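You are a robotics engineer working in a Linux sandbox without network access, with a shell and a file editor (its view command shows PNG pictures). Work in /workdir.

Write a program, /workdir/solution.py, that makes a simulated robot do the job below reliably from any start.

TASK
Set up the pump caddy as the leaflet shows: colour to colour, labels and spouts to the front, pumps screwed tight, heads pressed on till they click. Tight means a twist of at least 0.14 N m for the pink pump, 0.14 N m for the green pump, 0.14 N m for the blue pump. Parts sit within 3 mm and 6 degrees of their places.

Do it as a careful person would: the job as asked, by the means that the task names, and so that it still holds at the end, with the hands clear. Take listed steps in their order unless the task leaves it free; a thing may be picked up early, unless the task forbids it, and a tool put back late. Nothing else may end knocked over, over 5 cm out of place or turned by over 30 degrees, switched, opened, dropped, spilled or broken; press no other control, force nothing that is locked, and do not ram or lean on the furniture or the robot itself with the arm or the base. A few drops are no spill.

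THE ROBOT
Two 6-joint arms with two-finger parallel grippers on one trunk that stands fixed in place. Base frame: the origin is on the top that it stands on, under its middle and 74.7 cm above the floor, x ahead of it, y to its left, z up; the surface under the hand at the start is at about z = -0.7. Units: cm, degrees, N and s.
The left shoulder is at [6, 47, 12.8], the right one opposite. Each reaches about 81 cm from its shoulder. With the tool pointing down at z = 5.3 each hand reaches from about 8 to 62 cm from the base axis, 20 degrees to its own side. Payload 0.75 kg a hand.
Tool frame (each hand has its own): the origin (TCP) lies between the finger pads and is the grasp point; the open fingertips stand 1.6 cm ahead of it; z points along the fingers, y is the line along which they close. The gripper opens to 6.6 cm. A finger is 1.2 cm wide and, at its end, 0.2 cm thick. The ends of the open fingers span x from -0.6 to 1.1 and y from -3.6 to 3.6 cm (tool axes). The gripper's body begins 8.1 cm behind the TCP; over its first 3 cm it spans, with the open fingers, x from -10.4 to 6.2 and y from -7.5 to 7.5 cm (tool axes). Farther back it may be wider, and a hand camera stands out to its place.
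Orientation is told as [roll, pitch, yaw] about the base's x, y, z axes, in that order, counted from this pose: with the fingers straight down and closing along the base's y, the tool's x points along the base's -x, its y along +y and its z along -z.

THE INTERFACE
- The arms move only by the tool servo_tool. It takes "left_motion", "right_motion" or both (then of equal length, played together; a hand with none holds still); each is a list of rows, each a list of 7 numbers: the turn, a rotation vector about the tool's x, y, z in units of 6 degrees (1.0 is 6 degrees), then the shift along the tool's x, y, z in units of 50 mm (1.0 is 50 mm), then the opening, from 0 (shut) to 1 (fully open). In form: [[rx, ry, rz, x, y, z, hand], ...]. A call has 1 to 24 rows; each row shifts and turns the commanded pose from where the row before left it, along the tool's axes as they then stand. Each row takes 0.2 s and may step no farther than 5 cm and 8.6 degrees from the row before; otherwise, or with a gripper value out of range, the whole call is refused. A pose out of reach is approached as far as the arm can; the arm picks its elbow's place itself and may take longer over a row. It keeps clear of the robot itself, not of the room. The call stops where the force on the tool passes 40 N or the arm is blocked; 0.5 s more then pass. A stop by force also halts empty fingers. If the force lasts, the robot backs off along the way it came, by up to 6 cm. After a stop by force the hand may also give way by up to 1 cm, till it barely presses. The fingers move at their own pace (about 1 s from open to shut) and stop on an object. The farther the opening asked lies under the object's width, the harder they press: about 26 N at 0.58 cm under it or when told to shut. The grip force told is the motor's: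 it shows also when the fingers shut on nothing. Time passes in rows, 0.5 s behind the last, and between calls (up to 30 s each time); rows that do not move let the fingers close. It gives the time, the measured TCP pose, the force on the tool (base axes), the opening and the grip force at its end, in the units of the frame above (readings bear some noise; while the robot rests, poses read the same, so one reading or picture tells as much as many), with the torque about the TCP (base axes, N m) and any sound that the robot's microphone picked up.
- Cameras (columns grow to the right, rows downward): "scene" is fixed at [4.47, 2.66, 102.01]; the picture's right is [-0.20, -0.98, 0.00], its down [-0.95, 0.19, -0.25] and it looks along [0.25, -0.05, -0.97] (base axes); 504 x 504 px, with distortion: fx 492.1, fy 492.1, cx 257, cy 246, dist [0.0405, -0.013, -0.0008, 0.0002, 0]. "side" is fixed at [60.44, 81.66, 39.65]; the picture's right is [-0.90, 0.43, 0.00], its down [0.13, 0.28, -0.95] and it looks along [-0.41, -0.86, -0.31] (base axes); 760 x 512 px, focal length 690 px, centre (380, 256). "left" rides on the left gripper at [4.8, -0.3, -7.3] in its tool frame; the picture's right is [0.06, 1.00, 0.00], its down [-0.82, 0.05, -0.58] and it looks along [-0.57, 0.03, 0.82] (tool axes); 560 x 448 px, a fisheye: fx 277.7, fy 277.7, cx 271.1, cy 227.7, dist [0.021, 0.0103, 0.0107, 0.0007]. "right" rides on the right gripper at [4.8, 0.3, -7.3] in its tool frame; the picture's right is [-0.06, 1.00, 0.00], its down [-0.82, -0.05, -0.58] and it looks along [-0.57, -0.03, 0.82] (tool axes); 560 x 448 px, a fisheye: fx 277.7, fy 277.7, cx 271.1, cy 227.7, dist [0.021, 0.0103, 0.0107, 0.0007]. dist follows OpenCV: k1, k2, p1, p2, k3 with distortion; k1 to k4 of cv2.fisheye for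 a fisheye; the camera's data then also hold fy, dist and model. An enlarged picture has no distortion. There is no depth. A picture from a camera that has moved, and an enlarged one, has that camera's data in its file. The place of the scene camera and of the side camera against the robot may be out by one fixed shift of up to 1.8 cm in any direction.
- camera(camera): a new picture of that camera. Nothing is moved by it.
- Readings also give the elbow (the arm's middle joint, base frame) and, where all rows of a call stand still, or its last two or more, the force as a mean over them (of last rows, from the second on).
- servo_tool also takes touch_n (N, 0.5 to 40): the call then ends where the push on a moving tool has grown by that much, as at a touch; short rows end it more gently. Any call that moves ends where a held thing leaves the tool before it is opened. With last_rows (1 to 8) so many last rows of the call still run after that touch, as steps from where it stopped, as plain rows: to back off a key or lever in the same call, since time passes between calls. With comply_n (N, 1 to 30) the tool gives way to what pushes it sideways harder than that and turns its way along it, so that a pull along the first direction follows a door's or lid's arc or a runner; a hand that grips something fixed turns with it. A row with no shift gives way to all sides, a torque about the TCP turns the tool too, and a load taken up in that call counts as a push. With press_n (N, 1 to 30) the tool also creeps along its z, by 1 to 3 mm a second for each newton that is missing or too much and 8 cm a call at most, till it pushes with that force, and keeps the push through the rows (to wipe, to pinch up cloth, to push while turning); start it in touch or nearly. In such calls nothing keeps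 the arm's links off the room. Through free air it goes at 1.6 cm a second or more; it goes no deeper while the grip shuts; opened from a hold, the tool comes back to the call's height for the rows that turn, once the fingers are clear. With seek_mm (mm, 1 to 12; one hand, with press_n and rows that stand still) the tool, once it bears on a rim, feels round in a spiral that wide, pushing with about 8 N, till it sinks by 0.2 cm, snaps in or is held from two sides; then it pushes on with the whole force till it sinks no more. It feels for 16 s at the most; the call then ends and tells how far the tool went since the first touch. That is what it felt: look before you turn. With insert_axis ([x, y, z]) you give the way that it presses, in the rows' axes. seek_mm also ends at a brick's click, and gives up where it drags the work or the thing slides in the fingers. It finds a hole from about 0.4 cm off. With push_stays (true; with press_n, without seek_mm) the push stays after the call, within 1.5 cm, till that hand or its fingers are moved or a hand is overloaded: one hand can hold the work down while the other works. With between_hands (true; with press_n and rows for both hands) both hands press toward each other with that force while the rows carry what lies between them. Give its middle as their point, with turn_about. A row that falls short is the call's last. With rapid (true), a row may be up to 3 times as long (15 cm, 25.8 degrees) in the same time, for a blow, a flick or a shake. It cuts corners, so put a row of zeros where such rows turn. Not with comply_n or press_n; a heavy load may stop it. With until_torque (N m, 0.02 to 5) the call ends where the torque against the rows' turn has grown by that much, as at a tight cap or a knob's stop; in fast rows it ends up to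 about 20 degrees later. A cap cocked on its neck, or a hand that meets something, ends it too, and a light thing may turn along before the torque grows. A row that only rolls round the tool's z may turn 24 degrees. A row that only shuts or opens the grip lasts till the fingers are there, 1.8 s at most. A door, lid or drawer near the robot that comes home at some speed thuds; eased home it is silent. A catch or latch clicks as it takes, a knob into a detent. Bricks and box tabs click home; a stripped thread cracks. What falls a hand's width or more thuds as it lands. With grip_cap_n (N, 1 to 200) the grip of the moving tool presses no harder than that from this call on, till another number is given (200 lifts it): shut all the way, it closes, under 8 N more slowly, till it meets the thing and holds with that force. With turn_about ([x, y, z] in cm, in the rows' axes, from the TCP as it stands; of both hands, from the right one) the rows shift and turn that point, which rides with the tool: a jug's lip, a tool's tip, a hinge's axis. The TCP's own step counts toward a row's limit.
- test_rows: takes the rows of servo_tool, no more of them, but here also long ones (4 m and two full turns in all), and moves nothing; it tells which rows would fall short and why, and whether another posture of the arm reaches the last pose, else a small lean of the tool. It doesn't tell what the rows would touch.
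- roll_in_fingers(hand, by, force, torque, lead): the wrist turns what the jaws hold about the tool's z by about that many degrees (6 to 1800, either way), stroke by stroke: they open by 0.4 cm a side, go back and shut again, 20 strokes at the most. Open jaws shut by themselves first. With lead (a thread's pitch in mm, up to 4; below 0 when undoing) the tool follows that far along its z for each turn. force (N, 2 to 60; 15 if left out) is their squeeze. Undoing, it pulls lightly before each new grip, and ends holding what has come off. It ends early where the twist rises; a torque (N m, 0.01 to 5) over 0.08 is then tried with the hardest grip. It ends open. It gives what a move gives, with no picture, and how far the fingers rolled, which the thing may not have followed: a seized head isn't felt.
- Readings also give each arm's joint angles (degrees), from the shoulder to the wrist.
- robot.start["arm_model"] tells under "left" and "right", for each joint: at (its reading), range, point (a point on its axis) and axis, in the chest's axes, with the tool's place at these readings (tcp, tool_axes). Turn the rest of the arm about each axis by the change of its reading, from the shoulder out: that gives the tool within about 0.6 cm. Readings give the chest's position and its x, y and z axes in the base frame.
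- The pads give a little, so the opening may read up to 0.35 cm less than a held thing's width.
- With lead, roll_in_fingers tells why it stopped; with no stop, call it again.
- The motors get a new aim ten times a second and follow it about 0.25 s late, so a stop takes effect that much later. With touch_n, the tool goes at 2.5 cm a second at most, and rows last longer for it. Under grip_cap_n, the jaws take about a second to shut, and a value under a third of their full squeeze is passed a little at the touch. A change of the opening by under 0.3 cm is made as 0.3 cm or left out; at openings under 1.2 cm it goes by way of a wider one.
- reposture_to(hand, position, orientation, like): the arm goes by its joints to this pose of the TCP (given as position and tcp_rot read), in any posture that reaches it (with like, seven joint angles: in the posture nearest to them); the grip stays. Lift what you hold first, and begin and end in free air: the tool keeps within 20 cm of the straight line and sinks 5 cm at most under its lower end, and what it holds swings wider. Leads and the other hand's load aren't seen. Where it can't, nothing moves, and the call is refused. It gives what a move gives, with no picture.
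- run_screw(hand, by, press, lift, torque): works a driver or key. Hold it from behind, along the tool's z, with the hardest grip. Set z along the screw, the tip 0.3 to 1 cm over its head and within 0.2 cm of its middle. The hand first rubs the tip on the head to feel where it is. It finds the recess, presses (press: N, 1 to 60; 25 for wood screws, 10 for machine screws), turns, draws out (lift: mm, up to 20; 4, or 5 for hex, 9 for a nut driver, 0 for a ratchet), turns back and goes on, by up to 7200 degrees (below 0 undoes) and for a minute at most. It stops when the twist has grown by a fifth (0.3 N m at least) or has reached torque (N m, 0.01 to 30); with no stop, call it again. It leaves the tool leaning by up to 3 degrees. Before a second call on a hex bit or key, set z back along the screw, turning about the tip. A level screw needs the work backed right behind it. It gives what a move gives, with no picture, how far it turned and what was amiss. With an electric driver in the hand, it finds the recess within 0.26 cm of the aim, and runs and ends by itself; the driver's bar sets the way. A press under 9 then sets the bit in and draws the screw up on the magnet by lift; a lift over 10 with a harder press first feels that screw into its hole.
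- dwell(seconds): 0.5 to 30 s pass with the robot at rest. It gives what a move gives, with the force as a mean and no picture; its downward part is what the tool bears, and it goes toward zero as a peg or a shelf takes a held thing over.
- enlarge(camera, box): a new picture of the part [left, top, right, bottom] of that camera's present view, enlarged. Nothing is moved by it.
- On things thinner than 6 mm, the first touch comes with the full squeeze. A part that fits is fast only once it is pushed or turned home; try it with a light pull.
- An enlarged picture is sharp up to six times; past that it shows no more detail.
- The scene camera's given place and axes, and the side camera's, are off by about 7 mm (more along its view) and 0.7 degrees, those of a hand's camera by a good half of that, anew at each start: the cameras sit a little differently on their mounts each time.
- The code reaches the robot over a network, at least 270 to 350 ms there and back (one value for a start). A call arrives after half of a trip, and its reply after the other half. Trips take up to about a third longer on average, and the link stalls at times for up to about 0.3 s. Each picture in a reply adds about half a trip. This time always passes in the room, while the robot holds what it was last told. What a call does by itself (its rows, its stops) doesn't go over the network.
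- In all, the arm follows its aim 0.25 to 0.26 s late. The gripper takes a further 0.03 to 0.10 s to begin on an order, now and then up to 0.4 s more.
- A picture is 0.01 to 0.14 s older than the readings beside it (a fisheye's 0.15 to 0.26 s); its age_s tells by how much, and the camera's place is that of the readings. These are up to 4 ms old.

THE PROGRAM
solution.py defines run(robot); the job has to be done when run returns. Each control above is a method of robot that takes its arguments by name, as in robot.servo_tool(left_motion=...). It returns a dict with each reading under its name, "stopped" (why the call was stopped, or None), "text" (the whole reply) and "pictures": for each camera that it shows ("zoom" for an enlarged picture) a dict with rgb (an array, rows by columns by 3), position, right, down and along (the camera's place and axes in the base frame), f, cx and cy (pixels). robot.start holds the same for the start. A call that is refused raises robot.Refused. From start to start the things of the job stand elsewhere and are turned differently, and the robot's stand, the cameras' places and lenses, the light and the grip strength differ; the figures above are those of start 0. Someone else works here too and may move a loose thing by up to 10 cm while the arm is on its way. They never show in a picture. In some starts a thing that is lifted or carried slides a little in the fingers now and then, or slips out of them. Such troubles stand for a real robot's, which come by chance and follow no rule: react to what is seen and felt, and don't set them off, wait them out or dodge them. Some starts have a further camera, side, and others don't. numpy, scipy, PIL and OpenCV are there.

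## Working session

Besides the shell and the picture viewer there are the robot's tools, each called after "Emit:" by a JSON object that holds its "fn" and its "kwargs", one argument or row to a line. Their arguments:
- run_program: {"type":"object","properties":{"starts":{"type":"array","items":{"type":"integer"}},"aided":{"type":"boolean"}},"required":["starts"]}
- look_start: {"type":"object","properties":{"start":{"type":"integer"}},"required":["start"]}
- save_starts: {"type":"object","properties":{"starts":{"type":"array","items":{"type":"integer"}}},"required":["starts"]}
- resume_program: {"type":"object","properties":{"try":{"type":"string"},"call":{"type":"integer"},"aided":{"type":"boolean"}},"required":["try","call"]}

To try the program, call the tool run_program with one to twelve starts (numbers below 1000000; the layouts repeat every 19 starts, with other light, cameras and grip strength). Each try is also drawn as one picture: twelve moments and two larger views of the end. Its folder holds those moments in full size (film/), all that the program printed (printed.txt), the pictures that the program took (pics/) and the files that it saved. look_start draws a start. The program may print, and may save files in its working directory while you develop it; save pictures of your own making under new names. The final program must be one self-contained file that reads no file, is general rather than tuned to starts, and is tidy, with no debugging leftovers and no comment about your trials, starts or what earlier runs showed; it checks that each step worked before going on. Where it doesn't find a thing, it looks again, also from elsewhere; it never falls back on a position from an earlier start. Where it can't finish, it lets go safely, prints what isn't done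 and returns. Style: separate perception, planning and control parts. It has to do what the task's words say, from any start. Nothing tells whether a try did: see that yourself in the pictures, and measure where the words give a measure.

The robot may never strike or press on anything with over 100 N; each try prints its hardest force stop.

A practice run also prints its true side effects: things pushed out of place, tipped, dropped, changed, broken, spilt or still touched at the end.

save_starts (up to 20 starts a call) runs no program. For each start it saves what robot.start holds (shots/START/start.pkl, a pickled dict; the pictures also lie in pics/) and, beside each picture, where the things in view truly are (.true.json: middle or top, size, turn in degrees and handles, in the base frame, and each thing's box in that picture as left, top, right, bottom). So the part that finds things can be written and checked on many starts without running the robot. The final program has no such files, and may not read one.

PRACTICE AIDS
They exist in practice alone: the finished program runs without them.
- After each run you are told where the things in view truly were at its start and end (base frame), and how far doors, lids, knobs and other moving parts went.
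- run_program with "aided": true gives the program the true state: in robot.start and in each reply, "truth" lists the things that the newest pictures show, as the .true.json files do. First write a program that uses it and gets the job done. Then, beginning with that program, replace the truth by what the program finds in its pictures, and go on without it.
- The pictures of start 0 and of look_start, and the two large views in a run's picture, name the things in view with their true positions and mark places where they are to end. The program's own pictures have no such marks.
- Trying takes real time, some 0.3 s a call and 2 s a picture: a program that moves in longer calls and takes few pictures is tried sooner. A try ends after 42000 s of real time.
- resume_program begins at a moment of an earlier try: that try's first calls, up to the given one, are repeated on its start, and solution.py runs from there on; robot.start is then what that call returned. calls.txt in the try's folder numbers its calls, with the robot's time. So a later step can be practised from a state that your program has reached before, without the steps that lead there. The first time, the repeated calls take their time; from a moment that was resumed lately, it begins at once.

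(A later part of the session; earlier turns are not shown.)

Emit:
{"fn": "run_program", "kwargs": {
  "starts": [426,427,428,429,430,431,432,433,434,435,436,437]
}}

```text
start 426: the program ran to its end; ended at 1066 s after 568 calls; force stops 0; side effects: none; picture: runs/029_start426/film.png
truly, at the start (base frame, cm): pink shampoo bottle middle [45.6, 17.5, 5.2], turned -110.0 degrees; green conditioner bottle middle [32.9, 9.5, 5.2], turned 138.0 degrees; blue body wash bottle middle [13.7, 23.3, 4.3], turned 43.0 degrees; drip trough middle [44.0, -5.9, 0.9], turned 77.0 degrees; pink pump middle [21.9, -32.5, 6.1], turned -94.0 degrees; pink pump head middle [28.0, -24.9, 1.1], turned -94.0 degrees; green pump middle [35.8, -33.6, 6.1], turned -94.0 degrees; green pump head middle [21.0, -24.4, 1.1], turned -94.0 degrees; blue pump middle [28.9, -33.0, 6.1], turned -94.0 degrees; blue pump head middle [35.0, -25.5, 1.1], turned -94.0 degrees; pump caddy middle [26.8, -7.3, 1.7], turned -94.0 degrees; caddy work board middle [42.8, -8.5, 3.7], turned -94.0 degrees; caddy leaflet middle [60.1, -3.9, 13.2], turned -94.0 degrees; orange coupling middle [32.0, 34.2, 0.7], turned -103.0 degrees; green coupling middle [22.6, 34.9, 0.7], turned -103.0 degrees; inlet block middle [48.8, 36.6, 3.8], turned -94.0 degrees
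truly, at the end (base frame, cm): pink shampoo bottle middle [30.0, -0.3, 6.0], turned -96.0 degrees; green conditioner bottle middle [29.4, -7.5, 6.0], turned -96.0 degrees; blue body wash bottle middle [28.8, -14.7, 6.0], turned -96.0 degrees; drip trough middle [23.4, -7.1, 3.5], turned 86.0 degrees; pink pump middle [30.0, -0.3, 7.8], turned -60.0 degrees; pink pump head middle [28.6, -0.2, 13.5], turned -95.0 degrees; green pump middle [29.4, -7.5, 7.8], turned -81.0 degrees; green pump head middle [27.9, -7.4, 13.5], turned -95.0 degrees; blue pump middle [28.8, -14.7, 7.8], turned -39.0 degrees; blue pump head middle [27.3, -14.6, 13.6], turned -95.0 degrees; blue pyjama shorts middle [25.8, -68.3, 2.3], its own corners (two of the hem, then the upper outer ends) [[24.4, -73.0, -0.9], [36.2, -73.3, -0.8], [38.5, -62.6, -0.5], [23.8, -58.8, -0.7]], the middle of its top edge [33.6, -66.8, -0.8], 19% lying open; blue coupling middle [27.8, 40.5, 0.7], turned -103.0 degrees; dosing pump middle [49.2, 58.7, 5.4], turned -94.0 degrees; pink coupling middle [37.1, 39.8, 0.7], turned -103.0 degrees; green coupling middle [22.6, 34.9, 0.7], turned -103.0 degrees; orange coupling middle [32.0, 34.2, 0.7], turned -103.0 degrees
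The pump caddy is set up. Twist read on the pumps: pink 0.27, green 0.28, blue 0.25 N m.

start 427: the program ran to its end; ended at 1151 s after 597 calls; force stops 0; side effects: none; picture: runs/029_start427/film.png
truly, at the start (base frame, cm): pink shampoo bottle middle [44.6, 11.6, 6.0], turned 172.0 degrees; green conditioner bottle middle [35.3, 23.0, 6.0], turned -108.0 degrees; blue body wash bottle middle [26.1, 32.4, 3.2], turned 165.0 degrees; drip trough middle [41.9, -0.9, 1.7], turned 101.0 degrees; pink pump middle [23.4, -30.8, 6.9], turned -94.0 degrees; pink pump head middle [29.5, -23.2, 1.9], turned -94.0 degrees; green pump middle [37.3, -31.8, 6.9], turned -94.0 degrees; green pump head middle [22.5, -22.7, 1.9], turned -94.0 degrees; blue pump middle [30.3, -31.3, 6.9], turned -94.0 degrees; blue pump head middle [36.5, -23.7, 1.9], turned -94.0 degrees; pump caddy middle [28.3, -5.5, 2.5], turned -94.0 degrees; caddy work board middle [44.2, -6.7, 4.5], turned -94.0 degrees; caddy leaflet middle [61.5, -2.0, 14.0], turned -94.0 degrees; orange coupling middle [33.3, 35.9, 1.5], turned -103.0 degrees; green coupling middle [23.7, 36.7, 1.5], turned -108.0 degrees
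truly, at the end (base frame, cm): pink shampoo bottle middle [31.4, 1.4, 6.8], turned -96.0 degrees; green conditioner bottle middle [30.8, -5.7, 6.8], turned -96.0 degrees; blue body wash bottle middle [30.3, -12.9, 6.8], turned -97.0 degrees; drip trough middle [24.8, -5.4, 4.3], turned 86.0 degrees; pink pump middle [31.4, 1.4, 8.6], turned -77.0 degrees; pink pump head middle [30.0, 1.5, 14.5], turned -94.0 degrees; green pump middle [30.8, -5.7, 8.6], turned -16.0 degrees; green pump head middle [29.4, -5.6, 14.3], turned -95.0 degrees; blue pump middle [30.3, -12.9, 8.6], turned -36.0 degrees; blue pump head middle [28.8, -12.8, 14.5], turned -95.0 degrees; blue pyjama shorts middle [27.4, -66.6, 3.1], its own corners (two of the hem, then the upper outer ends) [[26.0, -71.2, 0.0], [37.9, -71.6, 0.0], [40.0, -60.8, 0.3], [25.3, -57.1, 0.1]], the middle of its top edge [35.2, -65.0, 0.0], 19% lying open; blue coupling middle [29.0, 42.3, 1.5], turned -103.0 degrees; pink coupling middle [38.4, 41.6, 1.5], turned -103.0 degrees; green coupling middle [23.6, 36.7, 1.5], turned -111.0 degrees; dosing pump middle [50.5, 60.5, 6.2], turned -94.0 degrees; orange coupling middle [33.3, 35.9, 1.5], turned -103.0 degrees
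The pump caddy is set up. Twist read on the pumps: pink 0.31, green 0.27, blue 0.29 N m.

start 428: the program ran to its end; ended at 1121 s after 592 calls; force stops 0; side effects: none; picture: runs/029_start428/film.png
truly, at the start (base frame, cm): pink shampoo bottle middle [42.7, 18.1, 6.0], turned -169.0 degrees; green conditioner bottle middle [32.1, 7.3, 6.0], turned -126.0 degrees; blue body wash bottle middle [22.6, 22.6, 6.0], turned 124.0 degrees; drip trough middle [41.6, -2.7, 1.8], turned -112.0 degrees; pink pump middle [17.4, -32.8, 7.0], turned -102.0 degrees; pink pump head middle [24.7, -25.3, 1.9], turned -24.0 degrees; green pump middle [31.1, -35.7, 7.0], turned -102.0 degrees; green pump head middle [17.6, -24.6, 1.9], turned -102.0 degrees; blue pump middle [24.2, -34.3, 7.0], turned -102.0 degrees; blue pump head middle [31.3, -27.6, 1.9], turned -102.0 degrees; pump caddy middle [25.7, -8.5, 2.6], turned -102.0 degrees; caddy work board middle [41.3, -11.9, 4.5], turned -102.0 degrees; caddy leaflet middle [59.1, -9.6, 14.0], turned -102.0 degrees; orange coupling middle [36.4, 31.9, 1.6], turned -110.0 degrees; blue pyjama shorts middle [16.5, -68.8, 3.1], its own corners (two of the hem, then the upper outer ends) [[14.5, -73.2, 0.0], [26.1, -75.2, 0.0], [29.8, -64.8, 0.3], [15.7, -59.2, 0.2]], the middle of its top edge [24.4, -68.3, 0.0], 19% lying open; green coupling middle [27.2, 33.9, 1.6], turned -110.0 degrees
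truly, at the end (base frame, cm): pink shampoo bottle middle [29.9, -2.0, 6.8], turned -102.0 degrees; green conditioner bottle middle [28.3, -9.1, 6.8], turned -104.0 degrees; blue body wash bottle middle [26.7, -16.2, 6.8], turned -102.0 degrees; drip trough middle [22.4, -7.7, 4.4], turned -102.0 degrees; pink pump middle [29.9, -2.0, 8.6], turned -64.0 degrees; pink pump head middle [28.4, -1.7, 14.3], turned -102.0 degrees; green pump middle [28.3, -9.1, 8.6], turned -77.0 degrees; green pump head middle [26.8, -8.8, 14.3], turned -102.0 degrees; blue pump middle [26.7, -16.2, 8.6], turned -47.0 degrees; blue pump head middle [25.2, -15.9, 14.3], turned -102.0 degrees; blue pyjama shorts middle [16.5, -68.8, 3.1], its own corners (two of the hem, then the upper outer ends) [[14.5, -73.2, 0.0], [26.1, -75.2, 0.0], [29.8, -64.8, 0.3], [15.7, -59.2, 0.2]], the middle of its top edge [24.4, -68.3, 0.0], 19% lying open; blue coupling middle [33.1, 38.8, 1.6], turned -110.0 degrees; green coupling middle [27.2, 33.9, 1.6], turned -110.0 degrees; pink coupling middle [42.3, 36.8, 1.6], turned -110.0 degrees; orange coupling middle [36.4, 31.9, 1.6], turned -110.0 degrees; dosing pump middle [56.8, 53.9, 6.2], turned -102.0 degrees
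The pump caddy is set up. Twist read on the pumps: pink 0.27, green 0.26, blue 0.30 N m.

start 429: the program ran to its end; ended at 1139 s after 602 calls; force stops 0; side effects: none; picture: runs/029_start429/film.png
truly, at the start (base frame, cm): pink shampoo bottle middle [36.6, 21.2, 6.1], turned 107.0 degrees; green conditioner bottle middle [46.9, 13.6, 6.1], turned -100.0 degrees; blue body wash bottle middle [26.4, 24.1, 6.1], turned 152.0 degrees; drip trough middle [45.9, -14.3, 1.9], turned 77.0 degrees; pink pump middle [25.2, -29.8, 7.1], turned -91.0 degrees; pink pump head middle [31.0, -21.5, 2.0], turned 177.0 degrees; green pump middle [39.2, -30.0, 7.1], turned -91.0 degrees; green pump head middle [23.5, -23.0, 2.0], turned 38.0 degrees; blue pump middle [32.2, -29.9, 7.1], turned -91.0 degrees; blue pump head middle [37.8, -22.0, 2.0], turned -91.0 degrees; pump caddy middle [28.4, -4.4, 2.7], turned -91.0 degrees; caddy work board middle [44.4, -4.5, 4.6], turned -91.0 degrees; caddy leaflet middle [61.4, 1.3, 14.1], turned -91.0 degrees; orange coupling middle [30.7, 37.4, 1.7], turned -99.0 degrees; green coupling middle [21.3, 37.4, 1.7], turned -99.0 degrees
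truly, at the end (base frame, cm): pink shampoo bottle middle [31.1, 2.8, 6.9], turned -91.0 degrees; green conditioner bottle middle [31.0, -4.4, 6.9], turned -90.0 degrees; blue body wash bottle middle [30.9, -11.6, 6.9], turned -92.0 degrees; drip trough middle [24.9, -4.5, 4.5], turned 89.0 degrees; pink pump middle [31.1, 2.8, 8.7], turned -64.0 degrees; pink pump head middle [29.6, 2.8, 14.4], turned -90.0 degrees; green pump middle [31.0, -4.4, 8.7], turned -50.0 degrees; green pump head middle [29.6, -4.4, 14.5], turned -90.0 degrees; blue pump middle [30.9, -11.6, 8.7], turned -61.0 degrees; blue pump head middle [29.4, -11.6, 14.4], turned -91.0 degrees; blue pyjama shorts middle [31.6, -65.3, 3.3], its own corners (two of the hem, then the upper outer ends) [[30.5, -70.1, 0.1], [42.3, -69.6, 0.1], [43.8, -58.7, 0.4], [28.9, -56.0, 0.3]], the middle of its top edge [39.2, -63.2, 0.1], 19% lying open; blue coupling middle [26.1, 43.4, 1.7], turned -99.0 degrees; pink coupling middle [35.5, 43.3, 1.7], turned -99.0 degrees; dosing pump middle [46.3, 63.0, 6.3], turned -91.0 degrees; orange coupling middle [30.7, 37.4, 1.7], turned -99.0 degrees; green coupling middle [21.3, 37.4, 1.7], turned -99.0 degrees
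The pump caddy is set up. Twist read on the pumps: pink 0.27, green 0.26, blue 0.28 N m.

start 430: the program ran to its end; ended at 1097 s after 604 calls; force stops 0; side effects: none; picture: runs/029_start430/film.png
truly, at the start (base frame, cm): pink shampoo bottle middle [50.6, 20.2, 5.7], turned 33.0 degrees; green conditioner bottle middle [21.4, 17.0, 5.7], turned -12.0 degrees; blue body wash bottle middle [46.3, 5.9, 5.7], turned -61.0 degrees; drip trough middle [45.9, -7.4, 1.4], turned 67.0 degrees; pink pump middle [23.8, -31.4, 6.6], turned -96.0 degrees; pink pump head middle [29.9, -24.5, 1.6], turned 140.0 degrees; green pump middle [37.7, -32.8, 6.6], turned -96.0 degrees; green pump head middle [23.1, -23.3, 1.6], turned -96.0 degrees; blue pump middle [30.8, -32.1, 6.6], turned -96.0 degrees; blue pump head middle [37.0, -24.7, 1.6], turned -96.0 degrees; pump caddy middle [29.3, -6.3, 2.2], turned -96.0 degrees; caddy work board middle [45.2, -7.9, 4.2], turned -96.0 degrees; caddy leaflet middle [62.6, -3.6, 13.7], turned -96.0 degrees; orange coupling middle [35.2, 35.0, 1.2], turned -104.0 degrees; green coupling middle [25.9, 36.0, 1.2], turned -104.0 degrees; blue pyjama shorts middle [27.0, -67.3, 2.8], its own corners (two of the hem, then the upper outer ends) [[25.5, -72.0, -0.4], [37.3, -72.5, -0.4], [39.8, -61.8, 0.0], [25.2, -57.8, -0.2]], the middle of its top edge [34.9, -65.9, -0.4], 19% lying open
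truly, at the end (base frame, cm): pink shampoo bottle middle [32.6, 0.6, 6.5], turned -97.0 degrees; green conditioner bottle middle [31.9, -6.6, 6.5], turned -96.0 degrees; blue body wash bottle middle [31.1, -13.8, 6.5], turned -97.0 degrees; drip trough middle [25.8, -6.0, 4.0], turned 84.0 degrees; pink pump middle [32.6, 0.6, 8.3], turned -73.0 degrees; pink pump head middle [31.1, 0.7, 13.9], turned -95.0 degrees; green pump middle [31.9, -6.6, 8.3], turned -101.0 degrees; green pump head middle [30.4, -6.5, 13.9], turned -95.0 degrees; blue pump middle [31.1, -13.8, 8.3], turned -68.0 degrees; blue pump head middle [29.6, -13.6, 13.9], turned -95.0 degrees; blue pyjama shorts middle [27.0, -67.3, 2.8], its own corners (two of the hem, then the upper outer ends) [[25.5, -72.0, -0.4], [37.3, -72.5, -0.4], [39.8, -61.8, 0.0], [25.2, -57.8, -0.2]], the middle of its top edge [34.9, -65.9, -0.4], 19% lying open; blue coupling middle [31.1, 41.5, 1.2], turned -104.0 degrees; green coupling middle [25.9, 36.0, 1.2], turned -104.0 degrees; pink coupling middle [40.5, 40.6, 1.2], turned -104.0 degrees; orange coupling middle [35.2, 35.0, 1.2], turned -104.0 degrees; dosing pump middle [53.0, 59.2, 5.9], turned -96.0 degrees
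The pump caddy is set up. Twist read on the pumps: pink 0.26, green 0.27, blue 0.29 N m.

start 431: the program ran to its end; ended at 1014 s after 561 calls; force stops 0; side effects: none; picture: runs/029_start431/film.png
truly, at the start (base frame, cm): pink shampoo bottle middle [12.4, 13.8, 4.7], turned -119.0 degrees; green conditioner bottle middle [39.8, 17.0, 5.6], turned -2.0 degrees; blue body wash bottle middle [35.8, 8.9, 5.6], turned -44.0 degrees; drip trough middle [36.9, -14.9, 1.4], turned -86.0 degrees; pink pump middle [14.9, -32.9, 6.6], turned -104.0 degrees; pink pump head middle [22.2, -26.5, 1.5], turned -104.0 degrees; green pump middle [28.4, -36.4, 6.6], turned -104.0 degrees; green pump head middle [15.4, -24.8, 1.5], turned -104.0 degrees; blue pump middle [21.6, -34.7, 6.6], turned -104.0 degrees; blue pump head middle [29.0, -28.2, 1.5], turned -104.0 degrees; blue coupling middle [32.9, 38.0, 1.2], turned -112.0 degrees; pink coupling middle [42.0, 35.7, 1.2], turned -112.0 degrees; dosing pump middle [57.1, 52.3, 5.8], turned -104.0 degrees; orange coupling middle [36.0, 31.1, 1.2], turned -112.0 degrees; green coupling middle [26.9, 33.4, 1.2], turned -112.0 degrees; inlet block middle [53.0, 30.7, 4.3], turned -104.0 degrees
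truly, at the end (base frame, cm): pink shampoo bottle middle [28.2, -2.6, 6.4], turned -106.0 degrees; green conditioner bottle middle [26.5, -9.6, 6.4], turned -105.0 degrees; blue body wash bottle middle [24.7, -16.6, 6.4], turned -105.0 degrees; drip trough middle [20.7, -8.3, 4.0], turned -104.0 degrees; pink pump middle [28.2, -2.6, 8.2], turned -62.0 degrees; pink pump head middle [26.8, -2.3, 13.9], turned -104.0 degrees; green pump middle [26.5, -9.6, 8.2], turned -47.0 degrees; green pump head middle [25.1, -9.2, 13.9], turned -104.0 degrees; blue pump middle [24.7, -16.6, 8.2], turned -111.0 degrees; blue pump head middle [23.3, -16.2, 13.9], turned -104.0 degrees; blue pyjama shorts middle [12.7, -68.9, 2.7], its own corners (two of the hem, then the upper outer ends) [[10.6, -73.3, -0.4], [22.2, -75.6, -0.4], [26.2, -65.4, -0.1], [12.3, -59.2, -0.2]], the middle of its top edge [20.7, -68.7, -0.4], 19% lying open; blue coupling middle [32.9, 38.0, 1.2], turned -112.0 degrees; green coupling middle [26.9, 33.4, 1.2], turned -112.0 degrees; pink coupling middle [42.0, 35.7, 1.2], turned -112.0 degrees; orange coupling middle [36.0, 31.1, 1.2], turned -112.0 degrees; dosing pump middle [57.1, 52.3, 5.8], turned -104.0 degrees
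The pump caddy is set up. Twist read on the pumps: pink 0.26, green 0.32, blue 0.29 N m.

start 432: the program ran to its end; ended at 1223 s after 641 calls; force stops 0; side effects: none; picture: runs/029_start432/film.png
truly, at the start (base frame, cm): pink shampoo bottle middle [12.9, 17.7, 1.5], turned 133.0 degrees; green conditioner bottle middle [36.3, 27.4, 5.2], turned -176.0 degrees; blue body wash bottle middle [45.5, 28.4, 5.2], turned -60.0 degrees; drip trough middle [47.5, -7.9, 0.9], turned -90.0 degrees; pink pump middle [24.3, -25.8, 6.1], turned -93.0 degrees; pink pump head middle [30.2, -18.1, 1.1], turned -93.0 degrees; green pump middle [38.3, -26.4, 6.1], turned -93.0 degrees; green pump head middle [21.3, -19.0, 1.1], turned -55.0 degrees; blue pump middle [31.3, -26.1, 6.1], turned -93.0 degrees; blue pump head middle [37.2, -18.4, 1.1], turned -93.0 degrees; pump caddy middle [28.4, -0.5, 1.7], turned -93.0 degrees; caddy work board middle [44.4, -1.2, 3.7], turned -93.0 degrees; caddy leaflet middle [61.5, 4.1, 13.2], turned -93.0 degrees; orange coupling middle [32.2, 41.2, 0.7], turned -101.0 degrees; green coupling middle [22.8, 41.6, 0.7], turned -101.0 degrees; inlet block middle [48.9, 44.2, 3.8], turned -93.0 degrees
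truly, at the end (base frame, cm): pink shampoo bottle middle [31.3, 6.6, 6.0], turned -92.0 degrees; green conditioner bottle middle [31.1, -0.5, 6.0], turned -93.0 degrees; blue body wash bottle middle [30.8, -7.8, 6.0], turned -93.0 degrees; drip trough middle [25.0, -0.4, 3.5], turned -93.0 degrees; pink pump middle [31.3, 6.6, 7.8], turned -55.0 degrees; pink pump head middle [29.8, 6.6, 13.5], turned -92.0 degrees; green pump middle [31.1, -0.5, 7.8], turned -56.0 degrees; green pump head middle [29.6, -0.5, 13.5], turned -92.0 degrees; blue pump middle [30.8, -7.8, 7.8], turned -103.0 degrees; blue pump head middle [29.2, -7.7, 13.3], turned -92.0 degrees; blue pyjama shorts middle [29.4, -61.5, 2.3], its own corners (two of the hem, then the upper outer ends) [[28.2, -66.2, -0.9], [40.0, -66.1, -0.9], [41.9, -55.3, -0.5], [27.1, -52.1, -0.7]], the middle of its top edge [37.2, -59.7, -0.8], 19% lying open; blue coupling middle [27.8, 47.4, 0.7], turned -101.0 degrees; pink coupling middle [37.2, 46.9, 0.7], turned -101.0 degrees; green coupling middle [22.8, 41.6, 0.7], turned -101.0 degrees; orange coupling middle [32.2, 41.2, 0.7], turned -101.0 degrees; dosing pump middle [48.6, 66.2, 5.4], turned -93.0 degrees
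The pump caddy is set up. Twist read on the pumps: pink 0.31, green 0.32, blue 0.29 N m.

start 433: the program ran to its end; ended at 1028 s after 548 calls; force stops 0; side effects: none; picture: runs/029_start433/film.png
truly, at the start (base frame, cm): pink shampoo bottle middle [42.6, 5.3, 5.7], turned 132.0 degrees; green conditioner bottle middle [40.9, 17.7, 5.7], turned 51.0 degrees; blue body wash bottle middle [20.9, 19.4, 5.7], turned -69.0 degrees; drip trough middle [39.6, -21.3, 1.5], turned -110.0 degrees; pink pump middle [16.0, -33.1, 6.7], turned -99.0 degrees; pink pump head middle [22.7, -26.1, 1.6], turned -99.0 degrees; green pump middle [29.8, -35.3, 6.7], turned -99.0 degrees; green pump head middle [15.8, -25.0, 1.6], turned -99.0 degrees; blue pump middle [22.9, -34.2, 6.7], turned -99.0 degrees; blue pump head middle [29.6, -27.2, 1.6], turned -99.0 degrees; dosing pump middle [50.7, 55.5, 5.9], turned -99.0 degrees; pink coupling middle [37.1, 37.7, 1.3], turned -107.0 degrees; inlet block middle [48.4, 33.6, 4.4], turned -99.0 degrees; blue coupling middle [27.8, 39.2, 1.3], turned -107.0 degrees; tube chart middle [64.8, 44.7, 13.8], turned -99.0 degrees; orange coupling middle [31.5, 32.5, 1.3], turned -107.0 degrees
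truly, at the end (base frame, cm): pink shampoo bottle middle [26.6, -1.7, 6.5], turned -100.0 degrees; green conditioner bottle middle [25.6, -8.8, 6.5], turned -99.0 degrees; blue body wash bottle middle [24.4, -16.0, 6.5], turned -99.0 degrees; drip trough middle [19.6, -7.8, 4.1], turned -99.0 degrees; pink pump middle [26.6, -1.7, 8.3], turned -46.0 degrees; pink pump head middle [25.2, -1.5, 14.0], turned -99.0 degrees; green pump middle [25.6, -8.8, 8.3], turned -66.0 degrees; green pump head middle [24.1, -8.6, 14.0], turned -99.0 degrees; blue pump middle [24.4, -16.0, 8.3], turned -60.0 degrees; blue pump head middle [22.9, -15.9, 14.1], turned -94.0 degrees; blue pyjama shorts middle [17.1, -69.1, 2.9], its own corners (two of the hem, then the upper outer ends) [[15.3, -73.7, -0.3], [27.0, -75.0, -0.3], [30.1, -64.4, 0.0], [15.8, -59.5, -0.1]], the middle of its top edge [25.0, -68.2, -0.3], 19% lying open; blue coupling middle [27.8, 39.2, 1.3], turned -107.0 degrees; dosing pump middle [50.7, 55.5, 5.9], turned -99.0 degrees; pink coupling middle [37.1, 37.7, 1.3], turned -107.0 degrees; green coupling middle [22.2, 34.0, 1.3], turned -107.0 degrees; orange coupling middle [31.5, 32.5, 1.3], turned -107.0 degrees
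The pump caddy is set up. Twist read on the pumps: pink 0.31, green 0.27, blue 0.43 N m.

start 434: the program ran to its end; ended at 1091 s after 579 calls; force stops 0; side effects: none; picture: runs/029_start434/film.png
truly, at the start (base frame, cm): pink shampoo bottle middle [46.3, 19.4, 5.4], turned -174.0 degrees; green conditioner bottle middle [43.4, 9.2, 5.4], turned -144.0 degrees; blue body wash bottle middle [28.9, 9.3, 5.4], turned 141.0 degrees; drip trough middle [41.5, -7.8, 1.1], turned 105.0 degrees; pink pump middle [21.5, -32.4, 6.3], turned -99.0 degrees; pink pump head middle [28.3, -25.4, 1.3], turned -99.0 degrees; green pump middle [35.4, -34.7, 6.3], turned -99.0 degrees; green pump head middle [21.4, -24.3, 1.3], turned -99.0 degrees; blue pump middle [28.4, -33.5, 6.3], turned -99.0 degrees; blue pump head middle [36.9, -28.0, 1.3], turned 74.0 degrees; blue coupling middle [33.7, 39.8, 0.9], turned -107.0 degrees; pink coupling middle [42.9, 38.3, 0.9], turned -107.0 degrees; orange coupling middle [37.3, 33.2, 0.9], turned -107.0 degrees; dosing pump middle [56.6, 56.1, 5.6], turned -99.0 degrees; inlet block middle [54.3, 34.2, 4.0], turned -99.0 degrees; green coupling middle [28.1, 34.7, 0.9], turned -107.0 degrees
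truly, at the end (base frame, cm): pink shampoo bottle middle [32.4, -1.0, 6.2], turned -101.0 degrees; green conditioner bottle middle [31.2, -8.1, 6.2], turned -99.0 degrees; blue body wash bottle middle [30.0, -15.3, 6.2], turned -100.0 degrees; drip trough middle [25.3, -7.1, 3.7], turned 81.0 degrees; pink pump middle [32.4, -1.0, 8.0], turned -72.0 degrees; pink pump head middle [30.9, -0.8, 13.7], turned -99.0 degrees; green pump middle [31.2, -8.1, 8.0], turned -39.0 degrees; green pump head middle [29.7, -7.8, 13.7], turned -99.0 degrees; blue pump middle [30.0, -15.3, 8.0], turned -49.0 degrees; blue pump head middle [28.6, -15.0, 13.7], turned -99.0 degrees; blue pyjama shorts middle [22.4, -68.4, 2.5], its own corners (two of the hem, then the upper outer ends) [[20.6, -73.0, -0.6], [32.4, -74.3, -0.6], [35.5, -63.8, -0.3], [21.2, -58.8, -0.5]], the middle of its top edge [30.3, -67.6, -0.6], 19% lying open; blue coupling middle [33.7, 39.8, 0.9], turned -107.0 degrees; green coupling middle [28.1, 34.7, 0.9], turned -107.0 degrees; pink coupling middle [42.9, 38.3, 0.9], turned -107.0 degrees; orange coupling middle [37.3, 33.2, 0.9], turned -107.0 degrees; dosing pump middle [56.6, 56.1, 5.6], turned -99.0 degrees
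The pump caddy is set up. Twist read on the pumps: pink 0.29, green 0.28, blue 0.34 N m.

start 435: the program ran to its end; ended at 1291 s after 697 calls; force stops 0; side effects: none; picture: runs/029_start435/film.png
truly, at the start (base frame, cm): pink shampoo bottle middle [33.9, 20.1, 5.5], turned 11.0 degrees; green conditioner bottle middle [25.0, 27.9, 5.5], turned -19.0 degrees; blue body wash bottle middle [11.3, 26.2, 1.8], turned -25.0 degrees; drip trough middle [47.2, 1.0, 1.3], turned 82.0 degrees; pink pump middle [28.5, -23.5, 6.5], turned -88.0 degrees; pink pump head middle [33.8, -15.3, 1.4], turned -88.0 degrees; green pump middle [42.5, -23.1, 6.5], turned -88.0 degrees; green pump head middle [26.8, -15.5, 1.4], turned -88.0 degrees; blue pump middle [35.5, -23.3, 6.5], turned -88.0 degrees; blue pump head middle [40.8, -15.1, 1.4], turned -88.0 degrees; pump caddy middle [30.8, 2.1, 2.1], turned -88.0 degrees; caddy work board middle [46.8, 2.5, 4.0], turned -88.0 degrees; caddy leaflet middle [63.5, 9.0, 13.5], turned -88.0 degrees; orange coupling middle [31.5, 43.9, 1.1], turned -96.0 degrees; green coupling middle [22.1, 43.6, 1.1], turned -96.0 degrees; inlet block middle [48.0, 48.1, 4.2], turned -88.0 degrees
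truly, at the end (base frame, cm): pink shampoo bottle middle [33.2, 9.3, 6.3], turned -89.0 degrees; green conditioner bottle middle [33.5, 2.1, 6.3], turned -88.0 degrees; blue body wash bottle middle [33.6, -5.0, 6.3], turned -90.0 degrees; drip trough middle [27.3, 1.9, 3.9], turned 92.0 degrees; pink pump middle [33.2, 9.3, 8.1], turned -99.0 degrees; pink pump head middle [31.7, 9.3, 13.8], turned -88.0 degrees; green pump middle [33.5, 2.1, 8.1], turned -75.0 degrees; green pump head middle [32.0, 2.1, 13.8], turned -88.0 degrees; blue pump middle [33.6, -5.0, 8.1], turned -75.0 degrees; blue pump head middle [32.1, -5.1, 13.8], turned -88.0 degrees; blue pyjama shorts middle [36.2, -58.7, 2.7], its own corners (two of the hem, then the upper outer ends) [[35.3, -63.5, -0.5], [47.1, -62.6, -0.5], [48.2, -51.6, -0.2], [33.2, -49.5, -0.3]], the middle of its top edge [43.8, -56.3, -0.5], 19% lying open; blue coupling middle [26.7, 49.8, 1.1], turned -96.0 degrees; pink coupling middle [36.1, 50.0, 1.1], turned -96.0 degrees; green coupling middle [22.1, 43.6, 1.1], turned -96.0 degrees; orange coupling middle [31.5, 43.9, 1.1], turned -96.0 degrees; dosing pump middle [46.1, 70.1, 5.7], turned -88.0 degrees
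The pump caddy is set up. Twist read on the pumps: pink 0.28, green 0.28, blue 0.29 N m.

start 436: the program ran to its end; ended at 1060 s after 593 calls; force stops 0; side effects: none; picture: runs/029_start436/film.png
truly, at the start (base frame, cm): pink shampoo bottle middle [24.4, 18.6, 6.1], turned 1.0 degrees; green conditioner bottle middle [19.3, 10.6, 6.1], turned -37.0 degrees; blue body wash bottle middle [47.1, 17.3, 6.1], turned 89.0 degrees; drip trough middle [44.0, -22.6, 1.9], turned -95.0 degrees; pink pump middle [20.1, -33.3, 7.1], turned -95.0 degrees; pink pump head middle [26.3, -25.9, 2.0], turned -95.0 degrees; green pump middle [34.0, -34.6, 7.1], turned -95.0 degrees; green pump head middle [19.4, -25.2, 2.0], turned -95.0 degrees; blue pump middle [27.0, -34.0, 7.1], turned -95.0 degrees; blue pump head middle [33.3, -26.5, 2.0], turned -95.0 degrees; pump caddy middle [25.5, -8.2, 2.7], turned -95.0 degrees; caddy work board middle [41.4, -9.7, 4.6], turned -95.0 degrees; caddy leaflet middle [58.8, -5.4, 14.1], turned -95.0 degrees; orange coupling middle [31.4, 33.2, 1.7], turned -104.0 degrees; green coupling middle [22.0, 34.1, 1.7], turned -104.0 degrees; blue pyjama shorts middle [23.4, -69.2, 3.3], its own corners (two of the hem, then the upper outer ends) [[21.9, -73.8, 0.1], [33.7, -74.4, 0.1], [36.1, -63.7, 0.4], [21.5, -59.7, 0.3]], the middle of its top edge [31.2, -67.8, 0.1], 19% lying open
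truly, at the end (base frame, cm): pink shampoo bottle middle [28.8, -1.3, 6.9], turned -97.0 degrees; green conditioner bottle middle [28.1, -8.4, 6.9], turned -96.0 degrees; blue body wash bottle middle [27.5, -15.6, 6.9], turned -95.0 degrees; drip trough middle [22.1, -7.8, 4.5], turned -95.0 degrees; pink pump middle [28.8, -1.3, 8.7], turned -70.0 degrees; pink pump head middle [27.3, -1.1, 14.4], turned -96.0 degrees; green pump middle [28.1, -8.4, 8.7], turned -101.0 degrees; green pump head middle [26.7, -8.2, 14.4], turned -96.0 degrees; blue pump middle [27.5, -15.6, 8.7], turned -68.0 degrees; blue pump head middle [26.0, -15.4, 14.4], turned -96.0 degrees; blue pyjama shorts middle [23.4, -69.2, 3.3], its own corners (two of the hem, then the upper outer ends) [[21.9, -73.8, 0.1], [33.7, -74.4, 0.1], [36.1, -63.7, 0.4], [21.5, -59.7, 0.3]], the middle of its top edge [31.2, -67.8, 0.1], 19% lying open; blue coupling middle [27.3, 39.6, 1.7], turned -104.0 degrees; dosing pump middle [49.1, 57.4, 6.3], turned -95.0 degrees; pink coupling middle [36.6, 38.7, 1.7], turned -104.0 degrees; green coupling middle [22.0, 34.1, 1.7], turned -104.0 degrees; orange coupling middle [31.4, 33.2, 1.7], turned -104.0 degrees
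The pump caddy is set up. Twist read on the pumps: pink 0.32, green 0.32, blue 0.31 N m.

start 437: the program ran to its end; ended at 1151 s after 626 calls; force stops 0; side effects: none; picture: runs/029_start437/film.png
truly, at the start (base frame, cm): pink shampoo bottle middle [31.1, 24.8, 5.4], turned -28.0 degrees; green conditioner bottle middle [39.6, 11.2, 5.4], turned -67.0 degrees; blue body wash bottle middle [42.5, 31.8, 2.6], turned 99.0 degrees; drip trough middle [43.8, -5.8, 1.2], turned -99.0 degrees; pink pump middle [22.7, -28.5, 6.4], turned -99.0 degrees; pink pump head middle [29.3, -21.4, 1.3], turned -99.0 degrees; green pump middle [36.5, -30.5, 6.4], turned -99.0 degrees; green pump head middle [22.4, -20.3, 1.3], turned -99.0 degrees; blue pump middle [29.6, -29.5, 6.4], turned -99.0 degrees; blue pump head middle [36.2, -22.4, 1.3], turned -99.0 degrees; pump caddy middle [29.4, -3.7, 2.0], turned -99.0 degrees; caddy work board middle [45.2, -6.1, 3.9], turned -99.0 degrees; caddy leaflet middle [62.8, -2.6, 13.4], turned -99.0 degrees; orange coupling middle [37.5, 37.3, 1.0], turned -106.0 degrees; green coupling middle [28.2, 38.7, 1.0], turned -106.0 degrees; inlet block middle [54.4, 38.6, 4.1], turned -99.0 degrees
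truly, at the end (base frame, cm): pink shampoo bottle middle [33.0, 3.0, 6.2], turned -99.0 degrees; green conditioner bottle middle [32.0, -4.1, 6.2], turned -100.0 degrees; blue body wash bottle middle [30.9, -11.2, 6.2], turned -100.0 degrees; drip trough middle [26.0, -3.1, 3.8], turned -99.0 degrees; pink pump middle [33.0, 3.0, 8.0], turned -84.0 degrees; pink pump head middle [31.5, 3.2, 13.7], turned -98.0 degrees; green pump middle [32.0, -4.1, 8.0], turned -57.0 degrees; green pump head middle [30.6, -3.8, 13.7], turned -99.0 degrees; blue pump middle [30.9, -11.2, 8.0], turned -53.0 degrees; blue pump head middle [29.4, -11.0, 13.7], turned -99.0 degrees; blue pyjama shorts middle [24.1, -64.5, 2.6], its own corners (two of the hem, then the upper outer ends) [[22.4, -69.0, -0.6], [34.1, -70.2, -0.6], [37.1, -59.6, -0.3], [22.7, -54.9, -0.4]], the middle of its top edge [32.0, -63.5, -0.6], 19% lying open; blue coupling middle [33.7, 43.9, 1.0], turned -107.0 degrees; green coupling middle [28.2, 38.7, 1.0], turned -107.0 degrees; pink coupling middle [43.0, 42.5, 1.0], turned -107.0 degrees; orange coupling middle [37.5, 37.3, 1.0], turned -107.0 degrees; dosing pump middle [56.4, 60.5, 5.6], turned -99.0 degrees
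The pump caddy is set up. Twist read on the pumps: pink 0.29, green 0.29, blue 0.26 N m.
```

```bash
cd /workdir; ls runs/029_start427; grep -n -E "HEARD|inserted.*head|TROUBLE|inspect .*head" runs/029_start427/log.txt | cut -c1-220; for s in runs/029_*; do echo $s $(grep -c TROUBLE $s/log.txt) $(grep -c "HEARD" $s/log.txt); done; grep -h TROUBLE runs/029_*/log.txt | cut -c1-200
```

```text
calls.txt
film
film.png
kept.pkl
log.txt
log00.pkl
log01.pkl
log02.pkl
log03.pkl
pics
printed.txt
solution.py
595:[518 1003] inserted pink head True False [-7.18  2.53 12.86]
605:[535 1041] HEARD snap
634:[562 1093] HEARD snap
645:[568 1100] inserted green head True True [  0.02   2.61  12.51]
669:[587 1133] HEARD snap
678:[593 1140] inserted blue head True True [  7.21   2.64  12.59]
681:[596 1146] inspect pink head True True False (array([-7.11,  2.68, 12.65]), '0.1')
683:[596 1146] inspect green head True True False (array([-0.01,  2.62, 12.49]), '0.4')
685:[596 1146] inspect blue head True True False (array([  7.20,   2.63,  12.58]), '-0.1')
runs/029_start426 0 3
runs/029_start427 0 3
runs/029_start428 0 3
runs/029_start429 0 3
runs/029_start430 0 3
runs/029_start431 0 3
runs/029_start432 0 3
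runs/029_start433 0 3
runs/029_start434 0 3
runs/029_start435 0 3
runs/029_start436 0 3
runs/029_start437 0 3
```

```bash
cd /workdir && sed -n 420,520p src/70_task.py; cat dev/rec.py
```

```text
        """Does the next thing that the part needs."""
        if isinstance(part, Bottle) and part.upright and not part.label_known:
            self.station.find_label(part)
        if not (part.seated or part.caught):
            leg = GripPlanner(self.arms, self.world, part).plan(self.tried[part])
            log("LEG", part.name, leg.arm.side, "lean", leg.grip.lean, "at", leg.grip.point, "cost %.2f" % leg.cost, leg.final, leg.end[:3, 3])
            self.tried[part][leg.arm, leg.grip] += 1
            self.take(part, leg)
            (self.insert if leg.final else self.set_down)(leg.arm, leg.end)
        if (part.seated or part.caught) and not part.done:
            (self.tighten if isinstance(part, Pump) else self.press_on)(part)

    def free_hand(self, arm):
        """After a mishap: puts back what the hand still holds, and draws the hand clear."""
        part = arm.held
        if part and arm.grips_load and not part.caught:
            with contextlib.suppress(Trouble):
                height = part.lift(arm.load) - (arm.load - part.seat)[2, 3] if part.over_seat(arm.load) else 0.0
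                if height <= 0 or self.lift_off(arm, height):
                    self.set_down(arm, part.pose)
        if arm.held:
            if arm.grips_load and not part.caught:
                self.lower_to_rest(arm)
            part.pose, arm.held = arm.load, None
            if not part.caught:
                part.lose()
        if not is_parked(arm):
            arm.relax()
            arm.set_opening(min(arm.width + 1.0, FULL_OPENING))
            for target in (backed(arm.tool, 4), backed(arm.tool, 2), shifted(arm.tool, 2 * Z)):
                with contextlib.suppress(Trouble):
                    arm.move(target)
                    break

    @staticmethod
    def lower_to_rest(arm):
        """Lowers the load onto whatever is under it."""
        with contextlib.suppress(Trouble):
            while apply(arm.load, arm.held.shape.vertices)[:, 2].min() > -BOARD_THICKNESS:
                if arm.push(shifted(arm.tool, -Z)) > 0.7:
                    break

    def install(self, part, attempts=10):
        """Works on a part until it is done, or the same thing has gone wrong again and again."""
        unsure = False
        for _ in range(attempts):
            try:
                if unsure or part.pose is None:
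                    self.station.take_stock(part)
                if part.host_in_place and not part.done:
                    self.advance(part)
                if part.done or not part.host_in_place:
                    return
                unsure = False
            except Trouble as trouble:
                print(f"Setback: {trouble}.")
                log("TROUBLE", part.name, trouble)
                for arm in self.arms:
                    self.free_hand(arm)
                self.setbacks[part, str(trouble)] += 1
                if self.setbacks[part, str(trouble)] > 2:
                    return
                unsure = True


def assemble(station):
    """Takes the leaflet's steps in their order, and goes on only when a step has worked."""
    fitter, steps = Fitter(station), station.world.steps
    rounds = [0] * len(steps)
    while True:
        step = next((k for k, parts in enumerate(steps) if not all(part.done for part in parts)), None)
        if step is None or rounds[step] == 3:
            return
        rounds[step] += 1
        for part in far_seats_first(steps[step]):
            if not part.done:
                fitter.install(part)
        if all(part.done for part in steps[step]):
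            station.inspect(steps[step])


def report(world):
    left = [part.name for part in world.parts if not part.done] if world else ["everything"]
    if left:
        print(f"Not done: {', '.join(left)}.")
    else:
        twists = ", ".join(f"{pump.colour} {pump.twist:.2f}" for pump in world.pumps)
        print(f"The pump caddy is set up. Twist read on the pumps: {twists} N m.")


def run(robot):
    station = Station(robot)
    try:
        station.prepare()
        assemble(station)
        station.park(*station.arms)
    except Trouble as trouble:
        print(f"Stopped: {trouble}.")
    report(station.world)

import pickle,traceback
class Rec:
    def __init__(s,robot): s.r=robot; s.start=robot.start; s.Refused=robot.Refused; s.log=[('start',{},dict(robot.start))]; s.truth={}; s.note(robot.start); s.t=0; globals()['REC']=s
    def note(s,o):
        for t in o.get('truth') or []: s.truth[t['name']]=t
        s.t=o.get('time_s',getattr(s,'__dict__').get('t',0))
    def __getattr__(s,n):
        def f(**k):
            try: o=getattr(s.r,n)(**k)
            except s.Refused as e: log('REFUSED',n,str(e)[:200]); raise
            s.log.append((n,k,dict(o))); s.note(o)
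            if o.get('heard'): log('HEARD',o['heard'])
            return o
        return f
    def save(s):
        chunk,size,k=[],0,0
        for e in s.log+[None]:
            if e is None or size>30e6: pickle.dump(chunk,open('log%02d.pkl'%k,'wb')); chunk,size,k=[],0,k+1
            if e is not None: chunk.append(e); size+=sum(p['rgb'].nbytes for p in (e[2].get('pictures') or {}).values())+6000
        pickle.dump(KEPT,open('kept.pkl','wb'))
np.set_printoptions(precision=2,suppress=True,linewidth=190,floatmode='fixed',sign=' ')
def rpy2R(rpy): return Rotation.from_euler('xyz',rpy,degrees=True).as_matrix()@FINGERS_DOWN
def fmt(tw): return str(tw/np.r_[1,1,1,DEG,DEG,DEG])
KEPT=[]; REC=None; LOGFILE=open('log.txt','w')
def log(*a):
    print('[%d %.0f]'%(len(REC.log)-1,REC.t) if REC else '',*a,file=LOGFILE,flush=True)
def truth_of(part):
    n={'pink bottle':'pink shampoo bottle','green bottle':'green conditioner bottle','blue bottle':'blue body wash bottle','trough':'drip trough'}.get(part.name) or part.name.replace('head','pump head')
    t=REC.truth.get(n); return t and (t['centre'],t['yaw'],t['tilt'])
def keep_picture(p,fit):
    marks=[]
    for thing,points,normals,targets,sure,trust in fit.matches:
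        marks.append(np.c_[p.project(apply(thing.pose,points)),fit.misses(thing,points,normals,targets),sure])
    KEPT.append(dict(call=len(REC.log)-1 if REC else 0,told=p.told,pose=p.pose,white=p.white,marks=np.vstack(marks) if marks else np.zeros((0,4)),things=[(t.name,t.pose,t.seen) for t in fit.things],
        priors=[(n,pr,c) for (n,_,c),pr in zip(fit.free,fit.priors)]))
_run=run
def run(robot):
    rb=Rec(robot)
    try: _run(rb)
    except Exception: log(traceback.format_exc()); print(traceback.format_exc()[-600:])
    finally: log('END'); rb.save()
```

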